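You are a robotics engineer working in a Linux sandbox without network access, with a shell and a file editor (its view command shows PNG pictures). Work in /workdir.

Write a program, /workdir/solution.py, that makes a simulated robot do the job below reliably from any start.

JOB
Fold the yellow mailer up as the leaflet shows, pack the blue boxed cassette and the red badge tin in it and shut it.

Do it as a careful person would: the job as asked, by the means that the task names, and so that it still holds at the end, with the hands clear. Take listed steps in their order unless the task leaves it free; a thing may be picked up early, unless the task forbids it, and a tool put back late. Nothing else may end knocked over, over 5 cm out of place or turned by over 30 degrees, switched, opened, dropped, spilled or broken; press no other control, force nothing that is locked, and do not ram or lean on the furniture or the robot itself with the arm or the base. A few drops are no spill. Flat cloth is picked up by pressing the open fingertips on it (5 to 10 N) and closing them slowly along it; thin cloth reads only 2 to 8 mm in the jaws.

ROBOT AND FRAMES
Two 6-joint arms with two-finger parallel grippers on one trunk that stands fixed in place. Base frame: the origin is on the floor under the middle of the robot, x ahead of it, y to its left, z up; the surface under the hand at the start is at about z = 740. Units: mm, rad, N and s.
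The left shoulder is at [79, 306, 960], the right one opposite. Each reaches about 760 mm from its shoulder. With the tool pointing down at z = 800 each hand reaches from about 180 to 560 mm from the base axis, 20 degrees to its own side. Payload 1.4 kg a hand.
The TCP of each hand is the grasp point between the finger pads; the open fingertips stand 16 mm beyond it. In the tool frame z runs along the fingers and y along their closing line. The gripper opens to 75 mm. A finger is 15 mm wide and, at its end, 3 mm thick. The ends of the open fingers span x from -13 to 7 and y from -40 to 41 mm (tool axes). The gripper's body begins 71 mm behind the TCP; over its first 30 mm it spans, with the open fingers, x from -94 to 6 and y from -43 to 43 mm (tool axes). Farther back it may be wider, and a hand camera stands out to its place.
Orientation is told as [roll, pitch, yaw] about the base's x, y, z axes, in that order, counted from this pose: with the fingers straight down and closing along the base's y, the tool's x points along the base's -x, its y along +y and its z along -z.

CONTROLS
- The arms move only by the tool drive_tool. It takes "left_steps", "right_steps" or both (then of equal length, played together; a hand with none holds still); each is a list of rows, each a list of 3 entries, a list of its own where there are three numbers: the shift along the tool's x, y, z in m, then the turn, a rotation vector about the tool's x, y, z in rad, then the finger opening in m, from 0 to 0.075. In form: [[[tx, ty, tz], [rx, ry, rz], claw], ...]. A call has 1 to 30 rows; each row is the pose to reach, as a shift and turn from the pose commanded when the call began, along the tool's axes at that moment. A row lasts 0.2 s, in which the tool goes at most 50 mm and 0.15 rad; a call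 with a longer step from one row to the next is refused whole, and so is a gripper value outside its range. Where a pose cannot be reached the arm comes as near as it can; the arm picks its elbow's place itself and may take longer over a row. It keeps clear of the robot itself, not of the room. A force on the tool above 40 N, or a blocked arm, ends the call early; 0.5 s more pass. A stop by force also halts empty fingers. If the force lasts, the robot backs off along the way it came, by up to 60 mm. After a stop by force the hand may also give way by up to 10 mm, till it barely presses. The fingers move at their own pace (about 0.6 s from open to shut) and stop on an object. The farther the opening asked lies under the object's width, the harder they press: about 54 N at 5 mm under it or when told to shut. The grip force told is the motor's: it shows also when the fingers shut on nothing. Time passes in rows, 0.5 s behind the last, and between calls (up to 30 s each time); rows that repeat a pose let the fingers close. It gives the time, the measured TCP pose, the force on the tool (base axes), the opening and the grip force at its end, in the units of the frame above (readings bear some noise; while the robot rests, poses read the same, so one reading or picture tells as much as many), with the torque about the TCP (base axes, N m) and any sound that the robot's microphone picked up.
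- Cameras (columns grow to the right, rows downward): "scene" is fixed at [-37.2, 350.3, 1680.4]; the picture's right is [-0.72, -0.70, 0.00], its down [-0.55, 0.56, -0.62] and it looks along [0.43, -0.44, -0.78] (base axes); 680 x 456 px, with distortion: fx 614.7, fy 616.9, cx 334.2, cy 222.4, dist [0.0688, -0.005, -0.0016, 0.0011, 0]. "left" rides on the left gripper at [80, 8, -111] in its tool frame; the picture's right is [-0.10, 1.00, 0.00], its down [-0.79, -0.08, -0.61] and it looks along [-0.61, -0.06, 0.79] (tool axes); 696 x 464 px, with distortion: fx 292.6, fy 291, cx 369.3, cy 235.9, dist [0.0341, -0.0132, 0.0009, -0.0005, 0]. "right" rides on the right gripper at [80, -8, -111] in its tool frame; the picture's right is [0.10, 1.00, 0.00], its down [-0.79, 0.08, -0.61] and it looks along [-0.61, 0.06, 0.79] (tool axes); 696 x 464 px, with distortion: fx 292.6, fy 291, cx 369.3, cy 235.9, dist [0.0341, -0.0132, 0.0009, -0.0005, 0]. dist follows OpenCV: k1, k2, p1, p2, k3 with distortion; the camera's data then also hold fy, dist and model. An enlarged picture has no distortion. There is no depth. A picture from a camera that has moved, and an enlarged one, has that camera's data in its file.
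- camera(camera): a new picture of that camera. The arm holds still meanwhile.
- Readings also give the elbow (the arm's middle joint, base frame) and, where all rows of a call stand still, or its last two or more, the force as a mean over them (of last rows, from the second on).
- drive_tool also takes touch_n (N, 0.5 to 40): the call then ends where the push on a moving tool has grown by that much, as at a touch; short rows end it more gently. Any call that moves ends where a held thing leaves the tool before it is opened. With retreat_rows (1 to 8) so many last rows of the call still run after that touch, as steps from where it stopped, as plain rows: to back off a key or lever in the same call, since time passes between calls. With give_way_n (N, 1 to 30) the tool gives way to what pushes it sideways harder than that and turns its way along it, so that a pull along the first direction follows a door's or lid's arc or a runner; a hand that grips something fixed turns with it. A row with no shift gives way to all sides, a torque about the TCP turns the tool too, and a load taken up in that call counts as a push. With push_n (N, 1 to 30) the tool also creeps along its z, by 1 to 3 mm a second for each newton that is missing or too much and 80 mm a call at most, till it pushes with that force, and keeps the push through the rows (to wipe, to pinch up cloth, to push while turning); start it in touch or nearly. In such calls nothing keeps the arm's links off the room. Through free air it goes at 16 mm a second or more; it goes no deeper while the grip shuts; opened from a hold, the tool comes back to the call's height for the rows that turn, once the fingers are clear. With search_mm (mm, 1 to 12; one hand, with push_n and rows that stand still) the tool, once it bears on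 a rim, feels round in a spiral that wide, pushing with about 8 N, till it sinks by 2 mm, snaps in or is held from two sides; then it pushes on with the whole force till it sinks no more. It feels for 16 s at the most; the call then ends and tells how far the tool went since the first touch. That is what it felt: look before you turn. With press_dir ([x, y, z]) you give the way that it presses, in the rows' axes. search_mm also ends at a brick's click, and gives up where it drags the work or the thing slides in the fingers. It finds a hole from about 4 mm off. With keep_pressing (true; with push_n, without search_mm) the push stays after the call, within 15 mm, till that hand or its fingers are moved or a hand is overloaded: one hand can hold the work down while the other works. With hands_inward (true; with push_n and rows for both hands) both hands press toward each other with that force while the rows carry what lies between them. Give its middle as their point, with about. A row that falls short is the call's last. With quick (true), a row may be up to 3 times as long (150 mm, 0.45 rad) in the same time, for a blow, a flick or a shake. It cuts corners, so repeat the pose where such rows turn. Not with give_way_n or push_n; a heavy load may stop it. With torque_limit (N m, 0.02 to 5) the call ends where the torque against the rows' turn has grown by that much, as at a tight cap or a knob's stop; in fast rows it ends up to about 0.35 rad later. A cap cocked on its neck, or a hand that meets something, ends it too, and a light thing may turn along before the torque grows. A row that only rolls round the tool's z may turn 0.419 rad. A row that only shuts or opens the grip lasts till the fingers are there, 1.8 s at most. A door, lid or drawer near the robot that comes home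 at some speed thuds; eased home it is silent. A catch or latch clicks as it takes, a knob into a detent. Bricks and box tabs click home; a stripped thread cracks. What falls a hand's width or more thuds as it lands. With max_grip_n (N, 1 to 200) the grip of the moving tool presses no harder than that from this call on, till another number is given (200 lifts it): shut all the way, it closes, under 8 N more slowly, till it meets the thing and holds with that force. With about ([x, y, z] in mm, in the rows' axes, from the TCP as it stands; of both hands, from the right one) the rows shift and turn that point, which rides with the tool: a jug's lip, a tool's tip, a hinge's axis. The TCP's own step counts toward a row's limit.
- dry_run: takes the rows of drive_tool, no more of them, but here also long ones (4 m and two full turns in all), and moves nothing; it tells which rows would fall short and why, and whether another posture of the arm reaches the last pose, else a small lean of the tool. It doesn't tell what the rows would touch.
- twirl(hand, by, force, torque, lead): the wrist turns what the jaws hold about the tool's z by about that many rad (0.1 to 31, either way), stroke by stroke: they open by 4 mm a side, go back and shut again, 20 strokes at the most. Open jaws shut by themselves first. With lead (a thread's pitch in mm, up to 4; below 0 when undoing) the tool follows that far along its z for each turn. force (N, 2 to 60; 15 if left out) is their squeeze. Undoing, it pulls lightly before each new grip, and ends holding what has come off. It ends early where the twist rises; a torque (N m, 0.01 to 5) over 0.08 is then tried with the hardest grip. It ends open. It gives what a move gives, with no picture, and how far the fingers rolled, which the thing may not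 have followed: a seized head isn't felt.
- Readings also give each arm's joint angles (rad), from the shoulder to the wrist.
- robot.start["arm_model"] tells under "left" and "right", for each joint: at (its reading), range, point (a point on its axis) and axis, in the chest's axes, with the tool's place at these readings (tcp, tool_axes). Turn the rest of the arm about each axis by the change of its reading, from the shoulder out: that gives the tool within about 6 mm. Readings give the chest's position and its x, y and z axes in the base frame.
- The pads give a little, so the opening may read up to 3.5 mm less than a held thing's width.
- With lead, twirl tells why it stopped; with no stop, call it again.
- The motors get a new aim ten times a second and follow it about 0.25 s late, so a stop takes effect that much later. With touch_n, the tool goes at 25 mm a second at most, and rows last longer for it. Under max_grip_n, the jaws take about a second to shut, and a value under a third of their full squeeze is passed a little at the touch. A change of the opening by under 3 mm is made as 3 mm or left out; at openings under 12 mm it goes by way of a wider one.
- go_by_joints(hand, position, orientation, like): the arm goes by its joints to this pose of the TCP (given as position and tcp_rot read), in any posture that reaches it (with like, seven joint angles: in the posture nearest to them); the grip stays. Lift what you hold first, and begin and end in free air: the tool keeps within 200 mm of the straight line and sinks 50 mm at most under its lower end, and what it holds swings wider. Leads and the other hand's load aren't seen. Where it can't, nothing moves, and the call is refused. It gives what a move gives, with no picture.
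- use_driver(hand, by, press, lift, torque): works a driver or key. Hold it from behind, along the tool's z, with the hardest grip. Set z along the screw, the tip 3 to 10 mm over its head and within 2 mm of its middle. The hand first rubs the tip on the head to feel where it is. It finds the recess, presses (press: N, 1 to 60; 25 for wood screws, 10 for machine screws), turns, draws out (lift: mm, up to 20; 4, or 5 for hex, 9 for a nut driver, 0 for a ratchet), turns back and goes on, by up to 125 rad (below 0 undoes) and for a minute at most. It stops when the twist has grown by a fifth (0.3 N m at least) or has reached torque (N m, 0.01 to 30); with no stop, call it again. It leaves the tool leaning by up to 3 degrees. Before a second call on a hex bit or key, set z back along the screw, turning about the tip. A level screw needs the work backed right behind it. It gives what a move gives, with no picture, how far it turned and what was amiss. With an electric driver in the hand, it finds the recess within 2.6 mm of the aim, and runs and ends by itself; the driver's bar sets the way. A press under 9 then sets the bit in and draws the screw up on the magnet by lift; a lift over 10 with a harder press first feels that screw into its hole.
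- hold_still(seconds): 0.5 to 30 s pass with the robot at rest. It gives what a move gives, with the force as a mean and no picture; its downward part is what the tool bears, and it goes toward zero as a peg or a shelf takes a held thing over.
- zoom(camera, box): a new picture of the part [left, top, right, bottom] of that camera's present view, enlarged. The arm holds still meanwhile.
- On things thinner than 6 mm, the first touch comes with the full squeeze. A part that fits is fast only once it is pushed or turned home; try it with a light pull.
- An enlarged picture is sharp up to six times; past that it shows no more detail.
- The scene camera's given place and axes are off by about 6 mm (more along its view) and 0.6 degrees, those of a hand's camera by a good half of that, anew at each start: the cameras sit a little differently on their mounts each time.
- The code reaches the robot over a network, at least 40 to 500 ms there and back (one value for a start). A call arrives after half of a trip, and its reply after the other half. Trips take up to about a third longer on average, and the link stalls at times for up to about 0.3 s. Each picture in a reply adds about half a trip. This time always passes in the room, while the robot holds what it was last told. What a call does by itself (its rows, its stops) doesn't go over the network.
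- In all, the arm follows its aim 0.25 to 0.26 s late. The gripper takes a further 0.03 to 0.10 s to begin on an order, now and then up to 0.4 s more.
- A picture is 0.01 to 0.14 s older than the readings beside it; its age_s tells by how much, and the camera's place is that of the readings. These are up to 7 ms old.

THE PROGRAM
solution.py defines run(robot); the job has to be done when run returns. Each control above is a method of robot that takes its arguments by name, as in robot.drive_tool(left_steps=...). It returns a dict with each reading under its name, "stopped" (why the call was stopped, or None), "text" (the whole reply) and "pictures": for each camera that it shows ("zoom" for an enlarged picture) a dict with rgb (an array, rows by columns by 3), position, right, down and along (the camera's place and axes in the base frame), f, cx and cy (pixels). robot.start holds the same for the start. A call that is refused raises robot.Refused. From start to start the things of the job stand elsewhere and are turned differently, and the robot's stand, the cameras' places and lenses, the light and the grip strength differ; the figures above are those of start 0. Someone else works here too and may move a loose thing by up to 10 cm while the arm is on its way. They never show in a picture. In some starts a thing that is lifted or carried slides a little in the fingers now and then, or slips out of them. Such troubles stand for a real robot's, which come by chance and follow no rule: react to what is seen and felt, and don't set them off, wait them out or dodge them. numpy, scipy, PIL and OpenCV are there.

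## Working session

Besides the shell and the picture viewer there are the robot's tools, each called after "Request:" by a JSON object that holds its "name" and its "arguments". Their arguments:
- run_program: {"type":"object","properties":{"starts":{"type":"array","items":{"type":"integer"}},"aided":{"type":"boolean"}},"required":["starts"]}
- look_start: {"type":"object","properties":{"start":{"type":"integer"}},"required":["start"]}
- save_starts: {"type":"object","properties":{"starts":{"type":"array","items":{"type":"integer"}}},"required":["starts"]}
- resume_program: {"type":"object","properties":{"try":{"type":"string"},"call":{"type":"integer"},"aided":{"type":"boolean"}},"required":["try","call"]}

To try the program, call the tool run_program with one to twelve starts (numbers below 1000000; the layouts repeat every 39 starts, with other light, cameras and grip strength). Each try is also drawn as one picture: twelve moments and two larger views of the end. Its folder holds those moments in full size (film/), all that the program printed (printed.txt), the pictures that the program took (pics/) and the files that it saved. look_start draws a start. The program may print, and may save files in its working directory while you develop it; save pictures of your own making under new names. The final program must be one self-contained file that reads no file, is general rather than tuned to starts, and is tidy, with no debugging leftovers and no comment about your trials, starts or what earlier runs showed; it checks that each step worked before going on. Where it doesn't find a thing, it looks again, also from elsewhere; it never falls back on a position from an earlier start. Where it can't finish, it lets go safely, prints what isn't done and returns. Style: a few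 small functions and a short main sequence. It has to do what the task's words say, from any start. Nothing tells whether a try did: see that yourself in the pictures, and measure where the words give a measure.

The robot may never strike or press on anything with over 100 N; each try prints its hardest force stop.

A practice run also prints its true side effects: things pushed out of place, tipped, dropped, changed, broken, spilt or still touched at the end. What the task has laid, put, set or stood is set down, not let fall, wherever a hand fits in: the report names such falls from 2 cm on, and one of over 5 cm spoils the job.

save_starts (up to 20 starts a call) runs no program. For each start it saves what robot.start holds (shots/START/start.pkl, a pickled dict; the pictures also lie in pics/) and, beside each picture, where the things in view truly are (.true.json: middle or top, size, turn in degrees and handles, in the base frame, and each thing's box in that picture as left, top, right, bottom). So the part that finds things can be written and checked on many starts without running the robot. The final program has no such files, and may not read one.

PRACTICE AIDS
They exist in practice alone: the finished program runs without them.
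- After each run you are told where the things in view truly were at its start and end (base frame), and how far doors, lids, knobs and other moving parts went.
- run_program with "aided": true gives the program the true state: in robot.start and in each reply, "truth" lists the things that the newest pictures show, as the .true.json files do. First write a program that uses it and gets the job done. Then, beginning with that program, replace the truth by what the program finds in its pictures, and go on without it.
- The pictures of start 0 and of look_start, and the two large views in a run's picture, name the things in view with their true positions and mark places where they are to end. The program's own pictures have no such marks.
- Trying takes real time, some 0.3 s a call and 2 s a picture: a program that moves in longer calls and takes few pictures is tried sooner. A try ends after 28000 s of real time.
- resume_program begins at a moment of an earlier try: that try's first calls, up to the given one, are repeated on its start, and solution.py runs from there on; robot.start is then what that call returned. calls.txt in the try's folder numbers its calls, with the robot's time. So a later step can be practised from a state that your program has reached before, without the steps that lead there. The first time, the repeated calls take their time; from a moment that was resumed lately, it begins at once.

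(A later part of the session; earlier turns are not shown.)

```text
truly, parts that move: yellow mailer right inner wall turns from 90 (shut) to 0 (open) degrees: 0 at the start, 0 to 103.2 on the way, 99.8 at the end; yellow mailer right wall top turns from 90 (shut) to 0 (open) degrees: 0 at the start, -2 to 99 on the way, 79.5 at the end; yellow mailer right outer wall turns from 90 (shut) to 0 (open) degrees: -0 at the start, -0.3 to 90.7 on the way, 89.6 at the end; yellow mailer right front ear turns from 90 (shut) to 0 (open) degrees: -0 at the start, -25.5 to 158.4 on the way, 89.5 at the end; yellow mailer right back ear turns from 90 (shut) to 0 (open) degrees: 0 at the start, -56.3 to 150.3 on the way, 89.5 at the end; yellow mailer front wall turns from 90 (shut) to 0 (open) degrees: 0 at the start, 0 to 145.5 on the way, 89.2 at the end; yellow mailer left front ear turns from 90 (shut) to 0 (open) degrees: -0 at the start, -25.5 to 159.8 on the way, 89.5 at the end; yellow mailer back wall turns from 90 (shut) to 0 (open) degrees: -0 at the start, -0 to 154.2 on the way, 91.2 at the end
DONE 1183.1

start 45: the program ran to its end; ended at 1281 s after 662 calls; force stops 0; side effects: none; picture: runs/071_start45/film.png
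truly, at the start (base frame, mm): yellow mailer middle [462.0, -41.0, 741.0], turned -73.0 degrees; blue boxed cassette middle [520.0, 282.0, 783.0], turned -92.0 degrees; yellow mailer inside top [466.0, -40.0, 743.0], turned -73.0 degrees; red badge tin middle [484.0, -416.0, 749.0], turned -170.0 degrees; cassette stand middle [520.0, 282.0, 750.0], turned -92.0 degrees; order slip middle [620.0, 730.0, 880.0], its own corners [[515.0, 804.0, 880.0], [515.0, 656.0, 880.0], [725.0, 656.0, 880.0], [725.0, 804.0, 880.0]], 99% lying open; yellow mailer left inner wall middle [410.0, 132.0, 741.0], turned to 0.0 degrees (shut 90.0, open 0.0); yellow mailer right inner wall middle [515.0, -215.0, 741.0], turned to 0.0 degrees (shut 90.0, open 0.0)
truly, at the end (base frame, mm): yellow mailer right wall top middle [374.0, -80.0, 802.0], turned to 91.3 degrees (shut 90.0, open 0.0); yellow mailer left wall top middle [375.0, 81.0, 802.0], turned to 93.1 degrees (shut 90.0, open 0.0); yellow mailer right outer wall middle [374.0, -83.0, 772.0], turned to 89.6 degrees (shut 90.0, open 0.0); yellow mailer left outer wall middle [375.0, 84.0, 772.0], turned to 89.6 degrees (shut 90.0, open 0.0); yellow mailer right inner wall middle [374.0, -76.0, 772.0], turned to 88.0 degrees (shut 90.0, open 0.0); yellow mailer right lid wing middle [375.0, -68.0, 778.0], turned to 97.8 degrees (shut 90.0, open 0.0); yellow mailer left inner wall middle [375.0, 77.0, 772.0], turned to 86.2 degrees (shut 90.0, open 0.0); yellow mailer left lid wing middle [376.0, 70.0, 778.0], turned to 96.6 degrees (shut 90.0, open 0.0); yellow mailer lid middle [375.0, 1.0, 800.0], turned to 91.4 degrees (shut 90.0, open 0.0); yellow mailer front wall middle [320.0, 1.0, 772.0], turned to 89.3 degrees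 (shut 90.0, open 0.0); yellow mailer tuck flap middle [323.0, 1.0, 771.0], turned to 88.1 degrees (shut 90.0, open 0.0); yellow mailer back wall middle [428.0, 0.0, 772.0], turned to 91.1 degrees (shut 90.0, open 0.0); cassette stand middle [523.0, 282.0, 750.0], turned -91.0 degrees
truly, parts that move: yellow mailer left inner wall turns from 90 (shut) to 0 (open) degrees: 0 at the start, 0 to 106.3 on the way, 86.2 at the end; yellow mailer right inner wall turns from 90 (shut) to 0 (open) degrees: 0 at the start, 0 to 105.3 on the way, 88 at the end; yellow mailer left outer wall turns from 90 (shut) to 0 (open) degrees: -0 at the start, -0.1 to 90.7 on the way, 89.6 at the end; yellow mailer left wall top turns from 90 (shut) to 0 (open) degrees: 0 at the start, -1 to 99.1 on the way, 93.1 at the end; yellow mailer right front ear turns from 90 (shut) to 0 (open) degrees: -0 at the start, -27.7 to 160.1 on the way, 89.5 at the end; yellow mailer right outer wall turns from 90 (shut) to 0 (open) degrees: -0 at the start, -0.2 to 90.7 on the way, 89.6 at the end; yellow mailer right wall top turns from 90 (shut) to 0 (open) degrees: 0 at the start, -1.5 to 98.6 on the way, 91.3 at the end; yellow mailer left back ear turns from 90 (shut) to 0 (open) degrees: 0 at the start, -55.1 to 153.1 on the way, 89.5 at the end
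DONE 1280.2

start 44: the program ran to its end; ended at 1170 s after 644 calls; force stops 0; side effects: none; picture: runs/071_start44/film.png
truly, at the start (base frame, mm): yellow mailer middle [405.0, -147.0, 741.0], turned -15.0 degrees; blue boxed cassette middle [447.0, 256.0, 783.0], turned -90.0 degrees; yellow mailer inside top [406.0, -143.0, 743.0], turned -15.0 degrees; red badge tin middle [368.0, -365.0, 749.0], turned 144.0 degrees; yellow mailer left front ear middle [283.0, -200.0, 741.0], turned to -0.0 degrees (shut 90.0, open 0.0); yellow mailer front wall middle [382.0, -228.0, 741.0], turned to 0.0 degrees (shut 90.0, open 0.0); yellow mailer left outer wall middle [295.0, -117.0, 741.0], turned to -0.0 degrees (shut 90.0, open 0.0); yellow mailer left wall top middle [262.0, -108.0, 741.0], turned to -0.0 degrees (shut 90.0, open 0.0); yellow mailer left inner wall middle [230.0, -100.0, 741.0], turned to -0.0 degrees (shut 90.0, open 0.0); yellow mailer right front ear middle [483.0, -255.0, 741.0], turned to -0.0 degrees (shut 90.0, open 0.0); cassette stand middle [447.0, 256.0, 750.0], turned -90.0 degrees; yellow mailer left back ear middle [326.0, -40.0, 741.0], turned to 0.0 degrees (shut 90.0, open 0.0); yellow mailer right outer wall middle [515.0, -177.0, 741.0], turned to -0.0 degrees (shut 90.0, open 0.0); yellow mailer back wall middle [427.0, -66.0, 741.0], turned to -0.0 degrees (shut 90.0, open 0.0); order slip middle [520.0, 730.0, 880.0], its own corners [[415.0, 804.0, 880.0], [415.0, 656.0, 880.0], [625.0, 656.0, 880.0], [625.0, 804.0, 880.0]], 99% lying open; yellow mailer right wall top middle [547.0, -186.0, 741.0], turned to 0.0 degrees (shut 90.0, open 0.0)
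truly, at the end (base frame, mm): yellow mailer left wall top middle [391.0, 80.0, 802.0], turned to 92.1 degrees (shut 90.0, open 0.0); yellow mailer right wall top middle [388.0, -81.0, 803.0], turned to 88.0 degrees (shut 90.0, open 0.0); yellow mailer left outer wall middle [391.0, 83.0, 772.0], turned to 89.6 degrees (shut 90.0, open 0.0); yellow mailer right outer wall middle [388.0, -84.0, 772.0], turned to 89.6 degrees (shut 90.0, open 0.0); yellow mailer left inner wall middle [390.0, 76.0, 772.0], turned to 87.2 degrees (shut 90.0, open 0.0); yellow mailer left lid wing middle [391.0, 69.0, 778.0], turned to 96.2 degrees (shut 90.0, open 0.0); yellow mailer right inner wall middle [388.0, -77.0, 773.0], turned to 91.6 degrees (shut 90.0, open 0.0); yellow mailer right lid wing middle [389.0, -70.0, 778.0], turned to 96.2 degrees (shut 90.0, open 0.0); cassette stand middle [450.0, 255.0, 750.0], turned -91.0 degrees; yellow mailer lid middle [390.0, -1.0, 800.0], turned to 91.3 degrees (shut 90.0, open 0.0); yellow mailer front wall middle [335.0, 0.0, 772.0], turned to 89.2 degrees (shut 90.0, open 0.0); yellow mailer tuck flap middle [338.0, 0.0, 771.0], turned to 88.3 degrees (shut 90.0, open 0.0); yellow mailer back wall middle [443.0, -1.0, 772.0], turned to 91.2 degrees (shut 90.0, open 0.0)
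truly, parts that move: yellow mailer left front ear turns from 90 (shut) to 0 (open) degrees: -0 at the start, -25.9 to 153.2 on the way, 89.5 at the end; yellow mailer front wall turns from 90 (shut) to 0 (open) degrees: 0 at the start, 0 to 145.7 on the way, 89.2 at the end; yellow mailer left outer wall turns from 90 (shut) to 0 (open) degrees: -0 at the start, -0.2 to 90.7 on the way, 89.6 at the end; yellow mailer left wall top turns from 90 (shut) to 0 (open) degrees: -0 at the start, -1.4 to 98.9 on the way, 92.1 at the end; yellow mailer left inner wall turns from 90 (shut) to 0 (open) degrees: -0 at the start, -0 to 106.9 on the way, 87.2 at the end; yellow mailer right front ear turns from 90 (shut) to 0 (open) degrees: -0 at the start, -25.9 to 159 on the way, 89.5 at the end; yellow mailer left back ear turns from 90 (shut) to 0 (open) degrees: 0 at the start, -55.1 to 154.1 on the way, 89.5 at the end; yellow mailer right outer wall turns from 90 (shut) to 0 (open) degrees: -0 at the start, -0.1 to 90.7 on the way, 89.6 at the end
DONE 1169.9

start 87: the program ran to its end; ended at 1274 s after 714 calls; force stops 1, the hardest at 40 N; side effects: none; picture: runs/071_start87/film.png
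truly, at the start (base frame, mm): yellow mailer middle [363.0, 49.0, 741.0], turned -86.0 degrees; blue boxed cassette middle [443.0, 321.0, 783.0], turned -93.0 degrees; yellow mailer inside top [367.0, 49.0, 743.0], turned -86.0 degrees; red badge tin middle [386.0, -299.0, 749.0], turned 174.0 degrees; yellow mailer right front ear middle [287.0, -60.0, 741.0], turned to -0.0 degrees (shut 90.0, open 0.0); yellow mailer right wall top middle [373.0, -99.0, 741.0], turned to 0.0 degrees (shut 90.0, open 0.0); yellow mailer right outer wall middle [371.0, -65.0, 741.0], turned to -0.0 degrees (shut 90.0, open 0.0); yellow mailer right inner wall middle [375.0, -132.0, 741.0], turned to 0.0 degrees (shut 90.0, open 0.0); yellow mailer right back ear middle [453.0, -49.0, 741.0], turned to 0.0 degrees (shut 90.0, open 0.0); yellow mailer front wall middle [279.0, 43.0, 741.0], turned to 0.0 degrees (shut 90.0, open 0.0); yellow mailer left front ear middle [274.0, 147.0, 741.0], turned to -0.0 degrees (shut 90.0, open 0.0); yellow mailer back wall middle [448.0, 54.0, 741.0], turned to -0.0 degrees (shut 90.0, open 0.0); yellow mailer left outer wall middle [356.0, 162.0, 741.0], turned to -0.0 degrees (shut 90.0, open 0.0); yellow mailer right lid wing middle [537.0, -35.0, 741.0], turned to 0.0 degrees (shut 90.0, open 0.0); yellow mailer left wall top middle [354.0, 196.0, 741.0], turned to 0.0 degrees (shut 90.0, open 0.0); yellow mailer left inner wall middle [351.0, 229.0, 741.0], turned to 0.0 degrees (shut 90.0, open 0.0)
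truly, at the end (base frame, mm): yellow mailer middle [234.0, 38.0, 741.0], turned -100.0 degrees; blue boxed cassette middle [248.0, 35.0, 751.0], turned -102.0 degrees; yellow mailer inside top [238.0, 37.0, 743.0], turned -100.0 degrees; red badge tin middle [253.0, 29.0, 769.0], turned -158.0 degrees; yellow mailer left lid wing middle [292.0, 98.0, 859.0], turned to 96.9 degrees (shut 90.0, open 0.0); yellow mailer left wall top middle [247.0, 117.0, 803.0], turned to 85.7 degrees (shut 90.0, open 0.0); yellow mailer right lid wing middle [269.0, -38.0, 859.0], turned to 97.7 degrees (shut 90.0, open 0.0); yellow mailer tuck flap middle [310.0, 25.0, 929.0], turned to 29.8 degrees (shut 90.0, open 0.0); yellow mailer left outer wall middle [248.0, 120.0, 772.0], turned to 89.6 degrees (shut 90.0, open 0.0); yellow mailer lid middle [301.0, 27.0, 853.0], turned to -18.3 degrees (shut 90.0, open 0.0); yellow mailer left inner wall middle [247.0, 114.0, 773.0], turned to 94.5 degrees (shut 90.0, open 0.0); yellow mailer right wall top middle [220.0, -41.0, 803.0], turned to 84.5 degrees (shut 90.0, open 0.0); yellow mailer right back ear middle [250.0, -46.0, 770.0], turned to 89.5 degrees (shut 90.0, open 0.0); yellow mailer back wall middle [286.0, 29.0, 772.0], turned to 91.2 degrees (shut 90.0, open 0.0); yellow mailer right outer wall middle [220.0, -44.0, 772.0], turned to 89.6 degrees (shut 90.0, open 0.0); yellow mailer right inner wall middle [221.0, -37.0, 773.0], turned to 94.8 degrees (shut 90.0, open 0.0)
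truly, parts that move: yellow mailer right front ear turns from 90 (shut) to 0 (open) degrees: -0 at the start, -17.1 to 155.3 on the way, 89.5 at the end; yellow mailer right wall top turns from 90 (shut) to 0 (open) degrees: 0 at the start, -0.7 to 98.4 on the way, 84.5 at the end; yellow mailer right outer wall turns from 90 (shut) to 0 (open) degrees: -0 at the start, -0.1 to 90.8 on the way, 89.6 at the end; yellow mailer right inner wall turns from 90 (shut) to 0 (open) degrees: 0 at the start, 0 to 107.7 on the way, 94.8 at the end; yellow mailer right back ear turns from 90 (shut) to 0 (open) degrees: 0 at the start, -58.3 to 146.7 on the way, 89.5 at the end; yellow mailer front wall turns from 90 (shut) to 0 (open) degrees: 0 at the start, 0 to 142.6 on the way, 89.5 at the end; yellow mailer left front ear turns from 90 (shut) to 0 (open) degrees: -0 at the start, -17.1 to 156.6 on the way, 89.5 at the end; yellow mailer back wall turns from 90 (shut) to 0 (open) degrees: -0 at the start, -0.1 to 155.2 on the way, 91.2 at the end
Stopped: the mailer slipped from the fingers. Not done: shutting the lid

start 85: the program ran to its end; ended at 1447 s after 828 calls; force stops 0; side effects: order tape on the floor; order tin on the floor; picture: runs/071_start85/film.png
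truly, at the start (base frame, mm): yellow mailer middle [464.0, 51.0, 741.0], turned -108.0 degrees; blue boxed cassette middle [552.0, 429.0, 783.0], turned -91.0 degrees; yellow mailer inside top [467.0, 50.0, 743.0], turned -108.0 degrees; red badge tin middle [472.0, -216.0, 749.0], turned -176.0 degrees; yellow mailer right front ear middle [353.0, -22.0, 741.0], turned to -0.0 degrees (shut 90.0, open 0.0); yellow mailer right wall top middle [419.0, -90.0, 741.0], turned to 0.0 degrees (shut 90.0, open 0.0); yellow mailer right inner wall middle [408.0, -121.0, 741.0], turned to 0.0 degrees (shut 90.0, open 0.0); yellow mailer right outer wall middle [429.0, -57.0, 741.0], turned to -0.0 degrees (shut 90.0, open 0.0); yellow mailer front wall middle [383.0, 77.0, 741.0], turned to 0.0 degrees (shut 90.0, open 0.0); yellow mailer right back ear middle [511.0, -73.0, 741.0], turned to 0.0 degrees (shut 90.0, open 0.0); yellow mailer back wall middle [544.0, 26.0, 741.0], turned to -0.0 degrees (shut 90.0, open 0.0); yellow mailer left front ear middle [416.0, 175.0, 741.0], turned to -0.0 degrees (shut 90.0, open 0.0); yellow mailer right lid wing middle [595.0, -90.0, 741.0], turned to 0.0 degrees (shut 90.0, open 0.0); yellow mailer left outer wall middle [498.0, 160.0, 741.0], turned to -0.0 degrees (shut 90.0, open 0.0); yellow mailer lid middle [623.0, 0.0, 741.0], turned to -0.0 degrees (shut 90.0, open 0.0); yellow mailer left back ear middle [574.0, 125.0, 741.0], turned to 0.0 degrees (shut 90.0, open 0.0)
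truly, at the end (base frame, mm): yellow mailer middle [199.0, 61.0, 120.0], turned -100.0 degrees; yellow mailer inside top [199.0, 61.0, 116.0], turned -100.0 degrees; red badge tin middle [663.0, -222.0, 39.0], turned 131.0 degrees
truly, parts that move: yellow mailer right front ear turns from 90 (shut) to 0 (open) degrees: -0 at the start, -22.9 to 160.5 on the way, 89.5 at the end; yellow mailer right wall top turns from 90 (shut) to 0 (open) degrees: 0 at the start, -0.2 to 98.6 on the way, 87.6 at the end; yellow mailer right inner wall turns from 90 (shut) to 0 (open) degrees: 0 at the start, 0 to 106.6 on the way, 91.8 at the end; yellow mailer right outer wall turns from 90 (shut) to 0 (open) degrees: -0 at the start, -0.1 to 90.7 on the way, 89.6 at the end; yellow mailer front wall turns from 90 (shut) to 0 (open) degrees: 0 at the start, 0 to 144.6 on the way, 89.5 at the end; yellow mailer right back ear turns from 90 (shut) to 0 (open) degrees: 0 at the start, -45.5 to 167.3 on the way, 89.5 at the end; yellow mailer back wall turns from 90 (shut) to 0 (open) degrees: -0 at the start, -0 to 151.1 on the way, 91.2 at the end; yellow mailer left front ear turns from 90 (shut) to 0 (open) degrees: -0 at the start, -22.9 to 158.5 on the way, 89.5 at the end
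Stopped: the left hand cannot reach [-68.   9. 984.]. Not done: shutting the lid

start 93: the program ran to its end; ended at 1703 s after 923 calls; force stops 0; side effects: none; picture: runs/071_start93/film.png
truly, at the start (base frame, mm): yellow mailer middle [406.0, -122.0, 741.0], turned 36.0 degrees; blue boxed cassette middle [392.0, 268.0, 783.0], turned -90.0 degrees; yellow mailer inside top [403.0, -119.0, 743.0], turned 36.0 degrees; red badge tin middle [368.0, -374.0, 749.0], turned -173.0 degrees; yellow mailer left wall top middle [286.0, -209.0, 741.0], turned to 0.0 degrees (shut 90.0, open 0.0); yellow mailer left inner wall middle [259.0, -228.0, 741.0], turned to 0.0 degrees (shut 90.0, open 0.0); yellow mailer left outer wall middle [313.0, -189.0, 741.0], turned to -0.0 degrees (shut 90.0, open 0.0); yellow mailer left front ear middle [370.0, -250.0, 741.0], turned to -0.0 degrees (shut 90.0, open 0.0); cassette stand middle [392.0, 268.0, 750.0], turned -90.0 degrees; yellow mailer left back ear middle [273.0, -116.0, 741.0], turned to 0.0 degrees (shut 90.0, open 0.0); yellow mailer front wall middle [455.0, -190.0, 741.0], turned to 0.0 degrees (shut 90.0, open 0.0); yellow mailer back wall middle [356.0, -54.0, 741.0], turned to -0.0 degrees (shut 90.0, open 0.0); yellow mailer left lid wing middle [231.0, -41.0, 741.0], turned to 0.0 degrees (shut 90.0, open 0.0); yellow mailer right front ear middle [538.0, -129.0, 741.0], turned to -0.0 degrees (shut 90.0, open 0.0); yellow mailer lid middle [308.0, 14.0, 741.0], turned to -0.0 degrees (shut 90.0, open 0.0); yellow mailer right outer wall middle [498.0, -55.0, 741.0], turned to -0.0 degrees (shut 90.0, open 0.0)
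truly, at the end (base frame, mm): yellow mailer left wall top middle [386.0, 81.0, 803.0], turned to 88.4 degrees (shut 90.0, open 0.0); yellow mailer right wall top middle [384.0, -80.0, 803.0], turned to 86.1 degrees (shut 90.0, open 0.0); yellow mailer left outer wall middle [386.0, 84.0, 772.0], turned to 89.5 degrees (shut 90.0, open 0.0); yellow mailer right outer wall middle [384.0, -83.0, 772.0], turned to 89.6 degrees (shut 90.0, open 0.0); yellow mailer left inner wall middle [386.0, 77.0, 773.0], turned to 90.9 degrees (shut 90.0, open 0.0); yellow mailer left lid wing middle [387.0, 70.0, 778.0], turned to 96.1 degrees (shut 90.0, open 0.0); yellow mailer right inner wall middle [384.0, -76.0, 773.0], turned to 93.2 degrees (shut 90.0, open 0.0); yellow mailer right lid wing middle [385.0, -70.0, 778.0], turned to 93.9 degrees (shut 90.0, open 0.0); cassette stand middle [395.0, 268.0, 750.0], turned -90.0 degrees; yellow mailer lid middle [385.0, 1.0, 800.0], turned to 91.3 degrees (shut 90.0, open 0.0); yellow mailer front wall middle [331.0, 1.0, 772.0], turned to 89.2 degrees (shut 90.0, open 0.0); yellow mailer tuck flap middle [334.0, 1.0, 771.0], turned to 88.3 degrees (shut 90.0, open 0.0); yellow mailer back wall middle [439.0, 0.0, 772.0], turned to 91.2 degrees (shut 90.0, open 0.0)
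truly, parts that move: yellow mailer left wall top turns from 90 (shut) to 0 (open) degrees: 0 at the start, -0.9 to 98.6 on the way, 88.4 at the end; yellow mailer left inner wall turns from 90 (shut) to 0 (open) degrees: 0 at the start, 0 to 105.2 on the way, 90.9 at the end; yellow mailer left outer wall turns from 90 (shut) to 0 (open) degrees: -0 at the start, -0.2 to 90.7 on the way, 89.5 at the end; yellow mailer left front ear turns from 90 (shut) to 0 (open) degrees: -0 at the start, -23.9 to 162.9 on the way, 89.6 at the end; yellow mailer left back ear turns from 90 (shut) to 0 (open) degrees: 0 at the start, -54.3 to 154.6 on the way, 89.5 at the end; yellow mailer front wall turns from 90 (shut) to 0 (open) degrees: 0 at the start, 0 to 145 on the way, 89.2 at the end; yellow mailer back wall turns from 90 (shut) to 0 (open) degrees: -0 at the start, -0 to 154 on the way, 91.2 at the end; yellow mailer left lid wing turns from 90 (shut) to 0 (open) degrees: 0 at the start, -1.8 to 161.7 on the way, 96.1 at the end
DONE 1701.7

start 90: the program ran to its end; ended at 1676 s after 778 calls; force stops 0; side effects: none; picture: runs/071_start90/film.png
truly, at the start (base frame, mm): yellow mailer middle [349.0, 81.0, 741.0], turned -126.0 degrees; blue boxed cassette middle [390.0, 349.0, 783.0], turned -87.0 degrees; yellow mailer inside top [352.0, 78.0, 743.0], turned -126.0 degrees; red badge tin middle [408.0, -276.0, 749.0], turned 169.0 degrees; yellow mailer right wall top middle [263.0, -39.0, 741.0], turned to 0.0 degrees (shut 90.0, open 0.0); yellow mailer right inner wall middle [243.0, -66.0, 741.0], turned to 0.0 degrees (shut 90.0, open 0.0); yellow mailer right outer wall middle [282.0, -12.0, 741.0], turned to -0.0 degrees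 (shut 90.0, open 0.0); yellow mailer right back ear middle [356.0, -52.0, 741.0], turned to 0.0 degrees (shut 90.0, open 0.0); yellow mailer right front ear middle [221.0, 45.0, 741.0], turned to -0.0 degrees (shut 90.0, open 0.0); yellow mailer front wall middle [281.0, 130.0, 741.0], turned to 0.0 degrees (shut 90.0, open 0.0); yellow mailer left front ear middle [342.0, 213.0, 741.0], turned to -0.0 degrees (shut 90.0, open 0.0); yellow mailer right lid wing middle [430.0, -94.0, 741.0], turned to 0.0 degrees (shut 90.0, open 0.0); yellow mailer back wall middle [418.0, 31.0, 741.0], turned to -0.0 degrees (shut 90.0, open 0.0); yellow mailer left outer wall middle [416.0, 173.0, 741.0], turned to -0.0 degrees (shut 90.0, open 0.0); yellow mailer left wall top middle [435.0, 201.0, 741.0], turned to 0.0 degrees (shut 90.0, open 0.0); yellow mailer left inner wall middle [455.0, 228.0, 741.0], turned to 0.0 degrees (shut 90.0, open 0.0)
truly, at the end (base frame, mm): yellow mailer right wall top middle [359.0, -74.0, 802.0], turned to 90.5 degrees (shut 90.0, open 0.0); yellow mailer left wall top middle [373.0, 86.0, 803.0], turned to 87.3 degrees (shut 90.0, open 0.0); yellow mailer right outer wall middle [359.0, -77.0, 772.0], turned to 89.5 degrees (shut 90.0, open 0.0); yellow mailer left outer wall middle [373.0, 89.0, 772.0], turned to 89.6 degrees (shut 90.0, open 0.0); yellow mailer left lid wing middle [373.0, 78.0, 778.0], turned to 88.1 degrees (shut 90.0, open 0.0); yellow mailer left inner wall middle [372.0, 83.0, 773.0], turned to 92.8 degrees (shut 90.0, open 0.0); yellow mailer right lid wing middle [361.0, -64.0, 778.0], turned to 93.4 degrees (shut 90.0, open 0.0); yellow mailer right inner wall middle [360.0, -70.0, 772.0], turned to 88.8 degrees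 (shut 90.0, open 0.0); yellow mailer lid middle [366.0, 6.0, 800.0], turned to 91.4 degrees (shut 90.0, open 0.0); yellow mailer front wall middle [312.0, 11.0, 772.0], turned to 89.2 degrees (shut 90.0, open 0.0); yellow mailer tuck flap middle [315.0, 10.0, 771.0], turned to 88.2 degrees (shut 90.0, open 0.0); cassette stand middle [395.0, 349.0, 750.0], turned -86.0 degrees; yellow mailer back wall middle [419.0, 2.0, 772.0], turned to 91.2 degrees (shut 90.0, open 0.0)
truly, parts that move: yellow mailer right wall top turns from 90 (shut) to 0 (open) degrees: 0 at the start, -0.7 to 99.3 on the way, 90.5 at the end; yellow mailer right inner wall turns from 90 (shut) to 0 (open) degrees: 0 at the start, 0 to 105.2 on the way, 88.8 at the end; yellow mailer right outer wall turns from 90 (shut) to 0 (open) degrees: -0 at the start, -0.1 to 90.7 on the way, 89.5 at the end; yellow mailer right back ear turns from 90 (shut) to 0 (open) degrees: 0 at the start, -52 to 155.2 on the way, 89.5 at the end; yellow mailer right front ear turns from 90 (shut) to 0 (open) degrees: -0 at the start, -27.9 to 163.2 on the way, 89.5 at the end; yellow mailer front wall turns from 90 (shut) to 0 (open) degrees: 0 at the start, 0 to 146.4 on the way, 89.2 at the end; yellow mailer left front ear turns from 90 (shut) to 0 (open) degrees: -0 at the start, -27.9 to 159.2 on the way, 89.5 at the end; yellow mailer right lid wing turns from 90 (shut) to 0 (open) degrees: 0 at the start, -0.6 to 162.4 on the way, 93.4 at the end
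DONE 1674.3

start 92: the program ran to its end; ended at 1237 s after 728 calls; force stops 0; side effects: none; picture: runs/071_start92/film.png
truly, at the start (base frame, mm): yellow mailer middle [394.0, -43.0, 741.0], turned -81.0 degrees; blue boxed cassette middle [457.0, 252.0, 783.0], turned -89.0 degrees; yellow mailer inside top [398.0, -42.0, 743.0], turned -81.0 degrees; red badge tin middle [470.0, -392.0, 749.0], turned -168.0 degrees; yellow mailer right front ear middle [327.0, -158.0, 741.0], turned to -0.0 degrees (shut 90.0, open 0.0); yellow mailer front wall middle [311.0, -56.0, 741.0], turned to 0.0 degrees (shut 90.0, open 0.0); yellow mailer right outer wall middle [411.0, -156.0, 741.0], turned to -0.0 degrees (shut 90.0, open 0.0); yellow mailer right wall top middle [416.0, -189.0, 741.0], turned to 0.0 degrees (shut 90.0, open 0.0); yellow mailer right inner wall middle [421.0, -222.0, 741.0], turned to 0.0 degrees (shut 90.0, open 0.0); yellow mailer right back ear middle [492.0, -133.0, 741.0], turned to 0.0 degrees (shut 90.0, open 0.0); yellow mailer left front ear middle [296.0, 47.0, 741.0], turned to -0.0 degrees (shut 90.0, open 0.0); yellow mailer back wall middle [478.0, -30.0, 741.0], turned to -0.0 degrees (shut 90.0, open 0.0); cassette stand middle [457.0, 252.0, 750.0], turned -89.0 degrees; yellow mailer left outer wall middle [377.0, 70.0, 741.0], turned to -0.0 degrees (shut 90.0, open 0.0); yellow mailer left wall top middle [372.0, 103.0, 741.0], turned to 0.0 degrees (shut 90.0, open 0.0); yellow mailer left back ear middle [460.0, 72.0, 741.0], turned to 0.0 degrees (shut 90.0, open 0.0)
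truly, at the end (base frame, mm): yellow mailer right wall top middle [380.0, -87.0, 803.0], turned to 89.6 degrees (shut 90.0, open 0.0); yellow mailer left wall top middle [379.0, 73.0, 802.0], turned to 92.2 degrees (shut 90.0, open 0.0); yellow mailer right outer wall middle [380.0, -90.0, 772.0], turned to 89.6 degrees (shut 90.0, open 0.0); yellow mailer left outer wall middle [379.0, 77.0, 772.0], turned to 89.6 degrees (shut 90.0, open 0.0); yellow mailer right inner wall middle [380.0, -83.0, 773.0], turned to 89.7 degrees (shut 90.0, open 0.0); yellow mailer right lid wing middle [381.0, -76.0, 778.0], turned to 97.5 degrees (shut 90.0, open 0.0); yellow mailer left inner wall middle [379.0, 70.0, 772.0], turned to 87.1 degrees (shut 90.0, open 0.0); yellow mailer left lid wing middle [380.0, 63.0, 778.0], turned to 96.7 degrees (shut 90.0, open 0.0); cassette stand middle [461.0, 252.0, 750.0], turned -89.0 degrees; yellow mailer lid middle [380.0, -7.0, 800.0], turned to 91.3 degrees (shut 90.0, open 0.0); yellow mailer front wall middle [325.0, -7.0, 772.0], turned to 89.2 degrees (shut 90.0, open 0.0); yellow mailer tuck flap middle [328.0, -7.0, 771.0], turned to 88.3 degrees (shut 90.0, open 0.0); yellow mailer back wall middle [433.0, -6.0, 772.0], turned to 91.2 degrees (shut 90.0, open 0.0)
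truly, parts that move: yellow mailer right front ear turns from 90 (shut) to 0 (open) degrees: -0 at the start, -27 to 164.6 on the way, 89.7 at the end; yellow mailer front wall turns from 90 (shut) to 0 (open) degrees: 0 at the start, 0 to 146.1 on the way, 89.2 at the end; yellow mailer right outer wall turns from 90 (shut) to 0 (open) degrees: -0 at the start, -0.5 to 90.7 on the way, 89.6 at the end; yellow mailer right wall top turns from 90 (shut) to 0 (open) degrees: 0 at the start, -2.7 to 98.7 on the way, 89.6 at the end; yellow mailer right inner wall turns from 90 (shut) to 0 (open) degrees: 0 at the start, 0 to 101.2 on the way, 89.7 at the end; yellow mailer right back ear turns from 90 (shut) to 0 (open) degrees: 0 at the start, -49.3 to 153.5 on the way, 89.5 at the end; yellow mailer left front ear turns from 90 (shut) to 0 (open) degrees: -0 at the start, -27 to 158.4 on the way, 89.5 at the end; yellow mailer back wall turns from 90 (shut) to 0 (open) degrees: -0 at the start, -0.1 to 152.1 on the way, 91.2 at the end
DONE 1236.4

start 79: the program ran to its end; ended at 1181 s after 679 calls; force stops 0; side effects: none; picture: runs/071_start79/film.png
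truly, at the start (base frame, mm): yellow mailer middle [380.0, -99.0, 741.0], turned -87.0 degrees; blue boxed cassette middle [346.0, 243.0, 783.0], turned -89.0 degrees; yellow mailer inside top [384.0, -98.0, 743.0], turned -87.0 degrees; red badge tin middle [313.0, -359.0, 749.0], turned 164.0 degrees; yellow mailer left front ear middle [290.0, 0.0, 741.0], turned to -0.0 degrees (shut 90.0, open 0.0); yellow mailer left inner wall middle [369.0, 82.0, 741.0], turned to 0.0 degrees (shut 90.0, open 0.0); yellow mailer left wall top middle [371.0, 49.0, 741.0], turned to 0.0 degrees (shut 90.0, open 0.0); yellow mailer left outer wall middle [373.0, 15.0, 741.0], turned to -0.0 degrees (shut 90.0, open 0.0); yellow mailer front wall middle [296.0, -104.0, 741.0], turned to 0.0 degrees (shut 90.0, open 0.0); yellow mailer right front ear middle [303.0, -207.0, 741.0], turned to -0.0 degrees (shut 90.0, open 0.0); yellow mailer left back ear middle [456.0, 10.0, 741.0], turned to 0.0 degrees (shut 90.0, open 0.0); cassette stand middle [346.0, 243.0, 750.0], turned -89.0 degrees; yellow mailer right wall top middle [389.0, -246.0, 741.0], turned to 0.0 degrees (shut 90.0, open 0.0); yellow mailer right outer wall middle [387.0, -213.0, 741.0], turned to -0.0 degrees (shut 90.0, open 0.0); yellow mailer right inner wall middle [391.0, -280.0, 741.0], turned to 0.0 degrees (shut 90.0, open 0.0); yellow mailer back wall middle [464.0, -94.0, 741.0], turned to -0.0 degrees (shut 90.0, open 0.0)
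truly, at the end (base frame, mm): yellow mailer left wall top middle [400.0, 90.0, 802.0], turned to 92.5 degrees (shut 90.0, open 0.0); yellow mailer right wall top middle [401.0, -71.0, 803.0], turned to 86.2 degrees (shut 90.0, open 0.0); cassette stand middle [347.0, 243.0, 750.0], turned -89.0 degrees; yellow mailer left outer wall middle [400.0, 93.0, 772.0], turned to 89.6 degrees (shut 90.0, open 0.0); yellow mailer right outer wall middle [401.0, -74.0, 772.0], turned to 89.6 degrees (shut 90.0, open 0.0); yellow mailer left inner wall middle [400.0, 86.0, 772.0], turned to 86.8 degrees (shut 90.0, open 0.0); yellow mailer left lid wing middle [401.0, 79.0, 778.0], turned to 95.6 degrees (shut 90.0, open 0.0); yellow mailer right inner wall middle [401.0, -67.0, 773.0], turned to 93.1 degrees (shut 90.0, open 0.0); yellow mailer right lid wing middle [402.0, -60.0, 778.0], turned to 95.7 degrees (shut 90.0, open 0.0); yellow mailer lid middle [401.0, 10.0, 800.0], turned to 91.3 degrees (shut 90.0, open 0.0); yellow mailer front wall middle [346.0, 9.0, 772.0], turned to 89.2 degrees (shut 90.0, open 0.0); yellow mailer tuck flap middle [349.0, 9.0, 771.0], turned to 88.2 degrees (shut 90.0, open 0.0); yellow mailer back wall middle [454.0, 10.0, 772.0], turned to 91.2 degrees (shut 90.0, open 0.0); mailer leaflet middle [754.0, -56.0, 873.0], turned -86.0 degrees
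truly, parts that move: yellow mailer left front ear turns from 90 (shut) to 0 (open) degrees: -0 at the start, -20.8 to 159.7 on the way, 89.5 at the end; yellow mailer left inner wall turns from 90 (shut) to 0 (open) degrees: 0 at the start, 0 to 106.8 on the way, 86.8 at the end; yellow mailer left wall top turns from 90 (shut) to 0 (open) degrees: 0 at the start, -0.6 to 98.9 on the way, 92.5 at the end; yellow mailer left outer wall turns from 90 (shut) to 0 (open) degrees: -0 at the start, -0.1 to 90.7 on the way, 89.6 at the end; yellow mailer front wall turns from 90 (shut) to 0 (open) degrees: 0 at the start, 0 to 143.8 on the way, 89.2 at the end; yellow mailer right front ear turns from 90 (shut) to 0 (open) degrees: -0 at the start, -20.8 to 157.4 on the way, 89.5 at the end; yellow mailer left back ear turns from 90 (shut) to 0 (open) degrees: 0 at the start, -54.4 to 154 on the way, 89.5 at the end; yellow mailer right wall top turns from 90 (shut) to 0 (open) degrees: 0 at the start, -1 to 98.6 on the way, 86.2 at the end
DONE 1180.6

start 95: the program ran to its end; ended at 2028 s after 1102 calls; force stops 0; side effects: order tape was dropped, not set down; blue boxed cassette was let fall 5 cm into its place; picture: runs/071_start95/film.png
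truly, at the start (base frame, mm): yellow mailer middle [438.0, 22.0, 741.0], turned 37.0 degrees; blue boxed cassette middle [420.0, 410.0, 783.0], turned -90.0 degrees; yellow mailer inside top [436.0, 25.0, 743.0], turned 37.0 degrees; red badge tin middle [420.0, -220.0, 749.0], turned 177.0 degrees; yellow mailer left inner wall middle [294.0, -88.0, 741.0], turned to 0.0 degrees (shut 90.0, open 0.0); yellow mailer left wall top middle [320.0, -68.0, 741.0], turned to 0.0 degrees (shut 90.0, open 0.0); yellow mailer left outer wall middle [347.0, -47.0, 741.0], turned to -0.0 degrees (shut 90.0, open 0.0); cassette stand middle [420.0, 410.0, 750.0], turned -90.0 degrees; yellow mailer left back ear middle [305.0, 25.0, 741.0], turned to 0.0 degrees (shut 90.0, open 0.0); yellow mailer left front ear middle [406.0, -107.0, 741.0], turned to -0.0 degrees (shut 90.0, open 0.0); yellow mailer left lid wing middle [261.0, 98.0, 741.0], turned to 0.0 degrees (shut 90.0, open 0.0); yellow mailer back wall middle [387.0, 89.0, 741.0], turned to -0.0 degrees (shut 90.0, open 0.0); yellow mailer front wall middle [489.0, -45.0, 741.0], turned to 0.0 degrees (shut 90.0, open 0.0); yellow mailer lid middle [337.0, 155.0, 741.0], turned to -0.0 degrees (shut 90.0, open 0.0); yellow mailer tuck flap middle [289.0, 218.0, 741.0], turned to -0.0 degrees (shut 90.0, open 0.0); order slip middle [520.0, 880.0, 880.0], its own corners [[415.0, 954.0, 880.0], [415.0, 806.0, 880.0], [625.0, 806.0, 880.0], [625.0, 954.0, 880.0]], 99% lying open
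truly, at the end (base frame, mm): yellow mailer middle [340.0, 7.0, 742.0], turned -95.0 degrees; blue boxed cassette middle [352.0, 30.0, 778.0], turned -95.0 degrees; yellow mailer inside top [344.0, 6.0, 743.0], turned -95.0 degrees; red badge tin middle [351.0, -45.0, 752.0], turned -158.0 degrees; yellow mailer tuck flap middle [356.0, 5.0, 908.0], turned to 81.0 degrees (shut 90.0, open 0.0); yellow mailer right lid wing middle [360.0, -65.0, 853.0], turned to 96.2 degrees (shut 90.0, open 0.0); yellow mailer lid middle [388.0, 3.0, 855.0], turned to 4.1 degrees (shut 90.0, open 0.0); yellow mailer right wall top middle [334.0, -73.0, 803.0], turned to 86.5 degrees (shut 90.0, open 0.0); yellow mailer left lid wing middle [372.0, 81.0, 853.0], turned to 78.5 degrees (shut 90.0, open 0.0); yellow mailer back wall middle [393.0, 2.0, 772.0], turned to 91.2 degrees (shut 90.0, open 0.0); yellow mailer right inner wall middle [334.0, -70.0, 773.0], turned to 93.9 degrees (shut 90.0, open 0.0); yellow mailer right outer wall middle [333.0, -77.0, 772.0], turned to 89.6 degrees (shut 90.0, open 0.0); yellow mailer left wall top middle [346.0, 87.0, 802.0], turned to 95.0 degrees (shut 90.0, open 0.0); yellow mailer front wall middle [286.0, 11.0, 772.0], turned to 89.4 degrees (shut 90.0, open 0.0); yellow mailer left inner wall middle [346.0, 83.0, 772.0], turned to 84.7 degrees (shut 90.0, open 0.0); yellow mailer left outer wall middle [347.0, 90.0, 772.0], turned to 89.6 degrees (shut 90.0, open 0.0)
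truly, parts that move: yellow mailer left inner wall turns from 90 (shut) to 0 (open) degrees: 0 at the start, 0 to 105.7 on the way, 84.7 at the end; yellow mailer left wall top turns from 90 (shut) to 0 (open) degrees: 0 at the start, -0.5 to 99.1 on the way, 95 at the end; yellow mailer left outer wall turns from 90 (shut) to 0 (open) degrees: -0 at the start, -0.1 to 90.6 on the way, 89.6 at the end; yellow mailer left back ear turns from 90 (shut) to 0 (open) degrees: 0 at the start, -55.2 to 150.6 on the way, 89.5 at the end; yellow mailer left front ear turns from 90 (shut) to 0 (open) degrees: -0 at the start, -22.5 to 156.4 on the way, 89.5 at the end; yellow mailer left lid wing turns from 90 (shut) to 0 (open) degrees: 0 at the start, -2 to 162.1 on the way, 78.5 at the end; yellow mailer back wall turns from 90 (shut) to 0 (open) degrees: -0 at the start, -0 to 154.6 on the way, 91.2 at the end; yellow mailer front wall turns from 90 (shut) to 0 (open) degrees: 0 at the start, 0 to 144.5 on the way, 89.4 at the end
Stopped: the lid does not come down. Not done: shutting the lid
```

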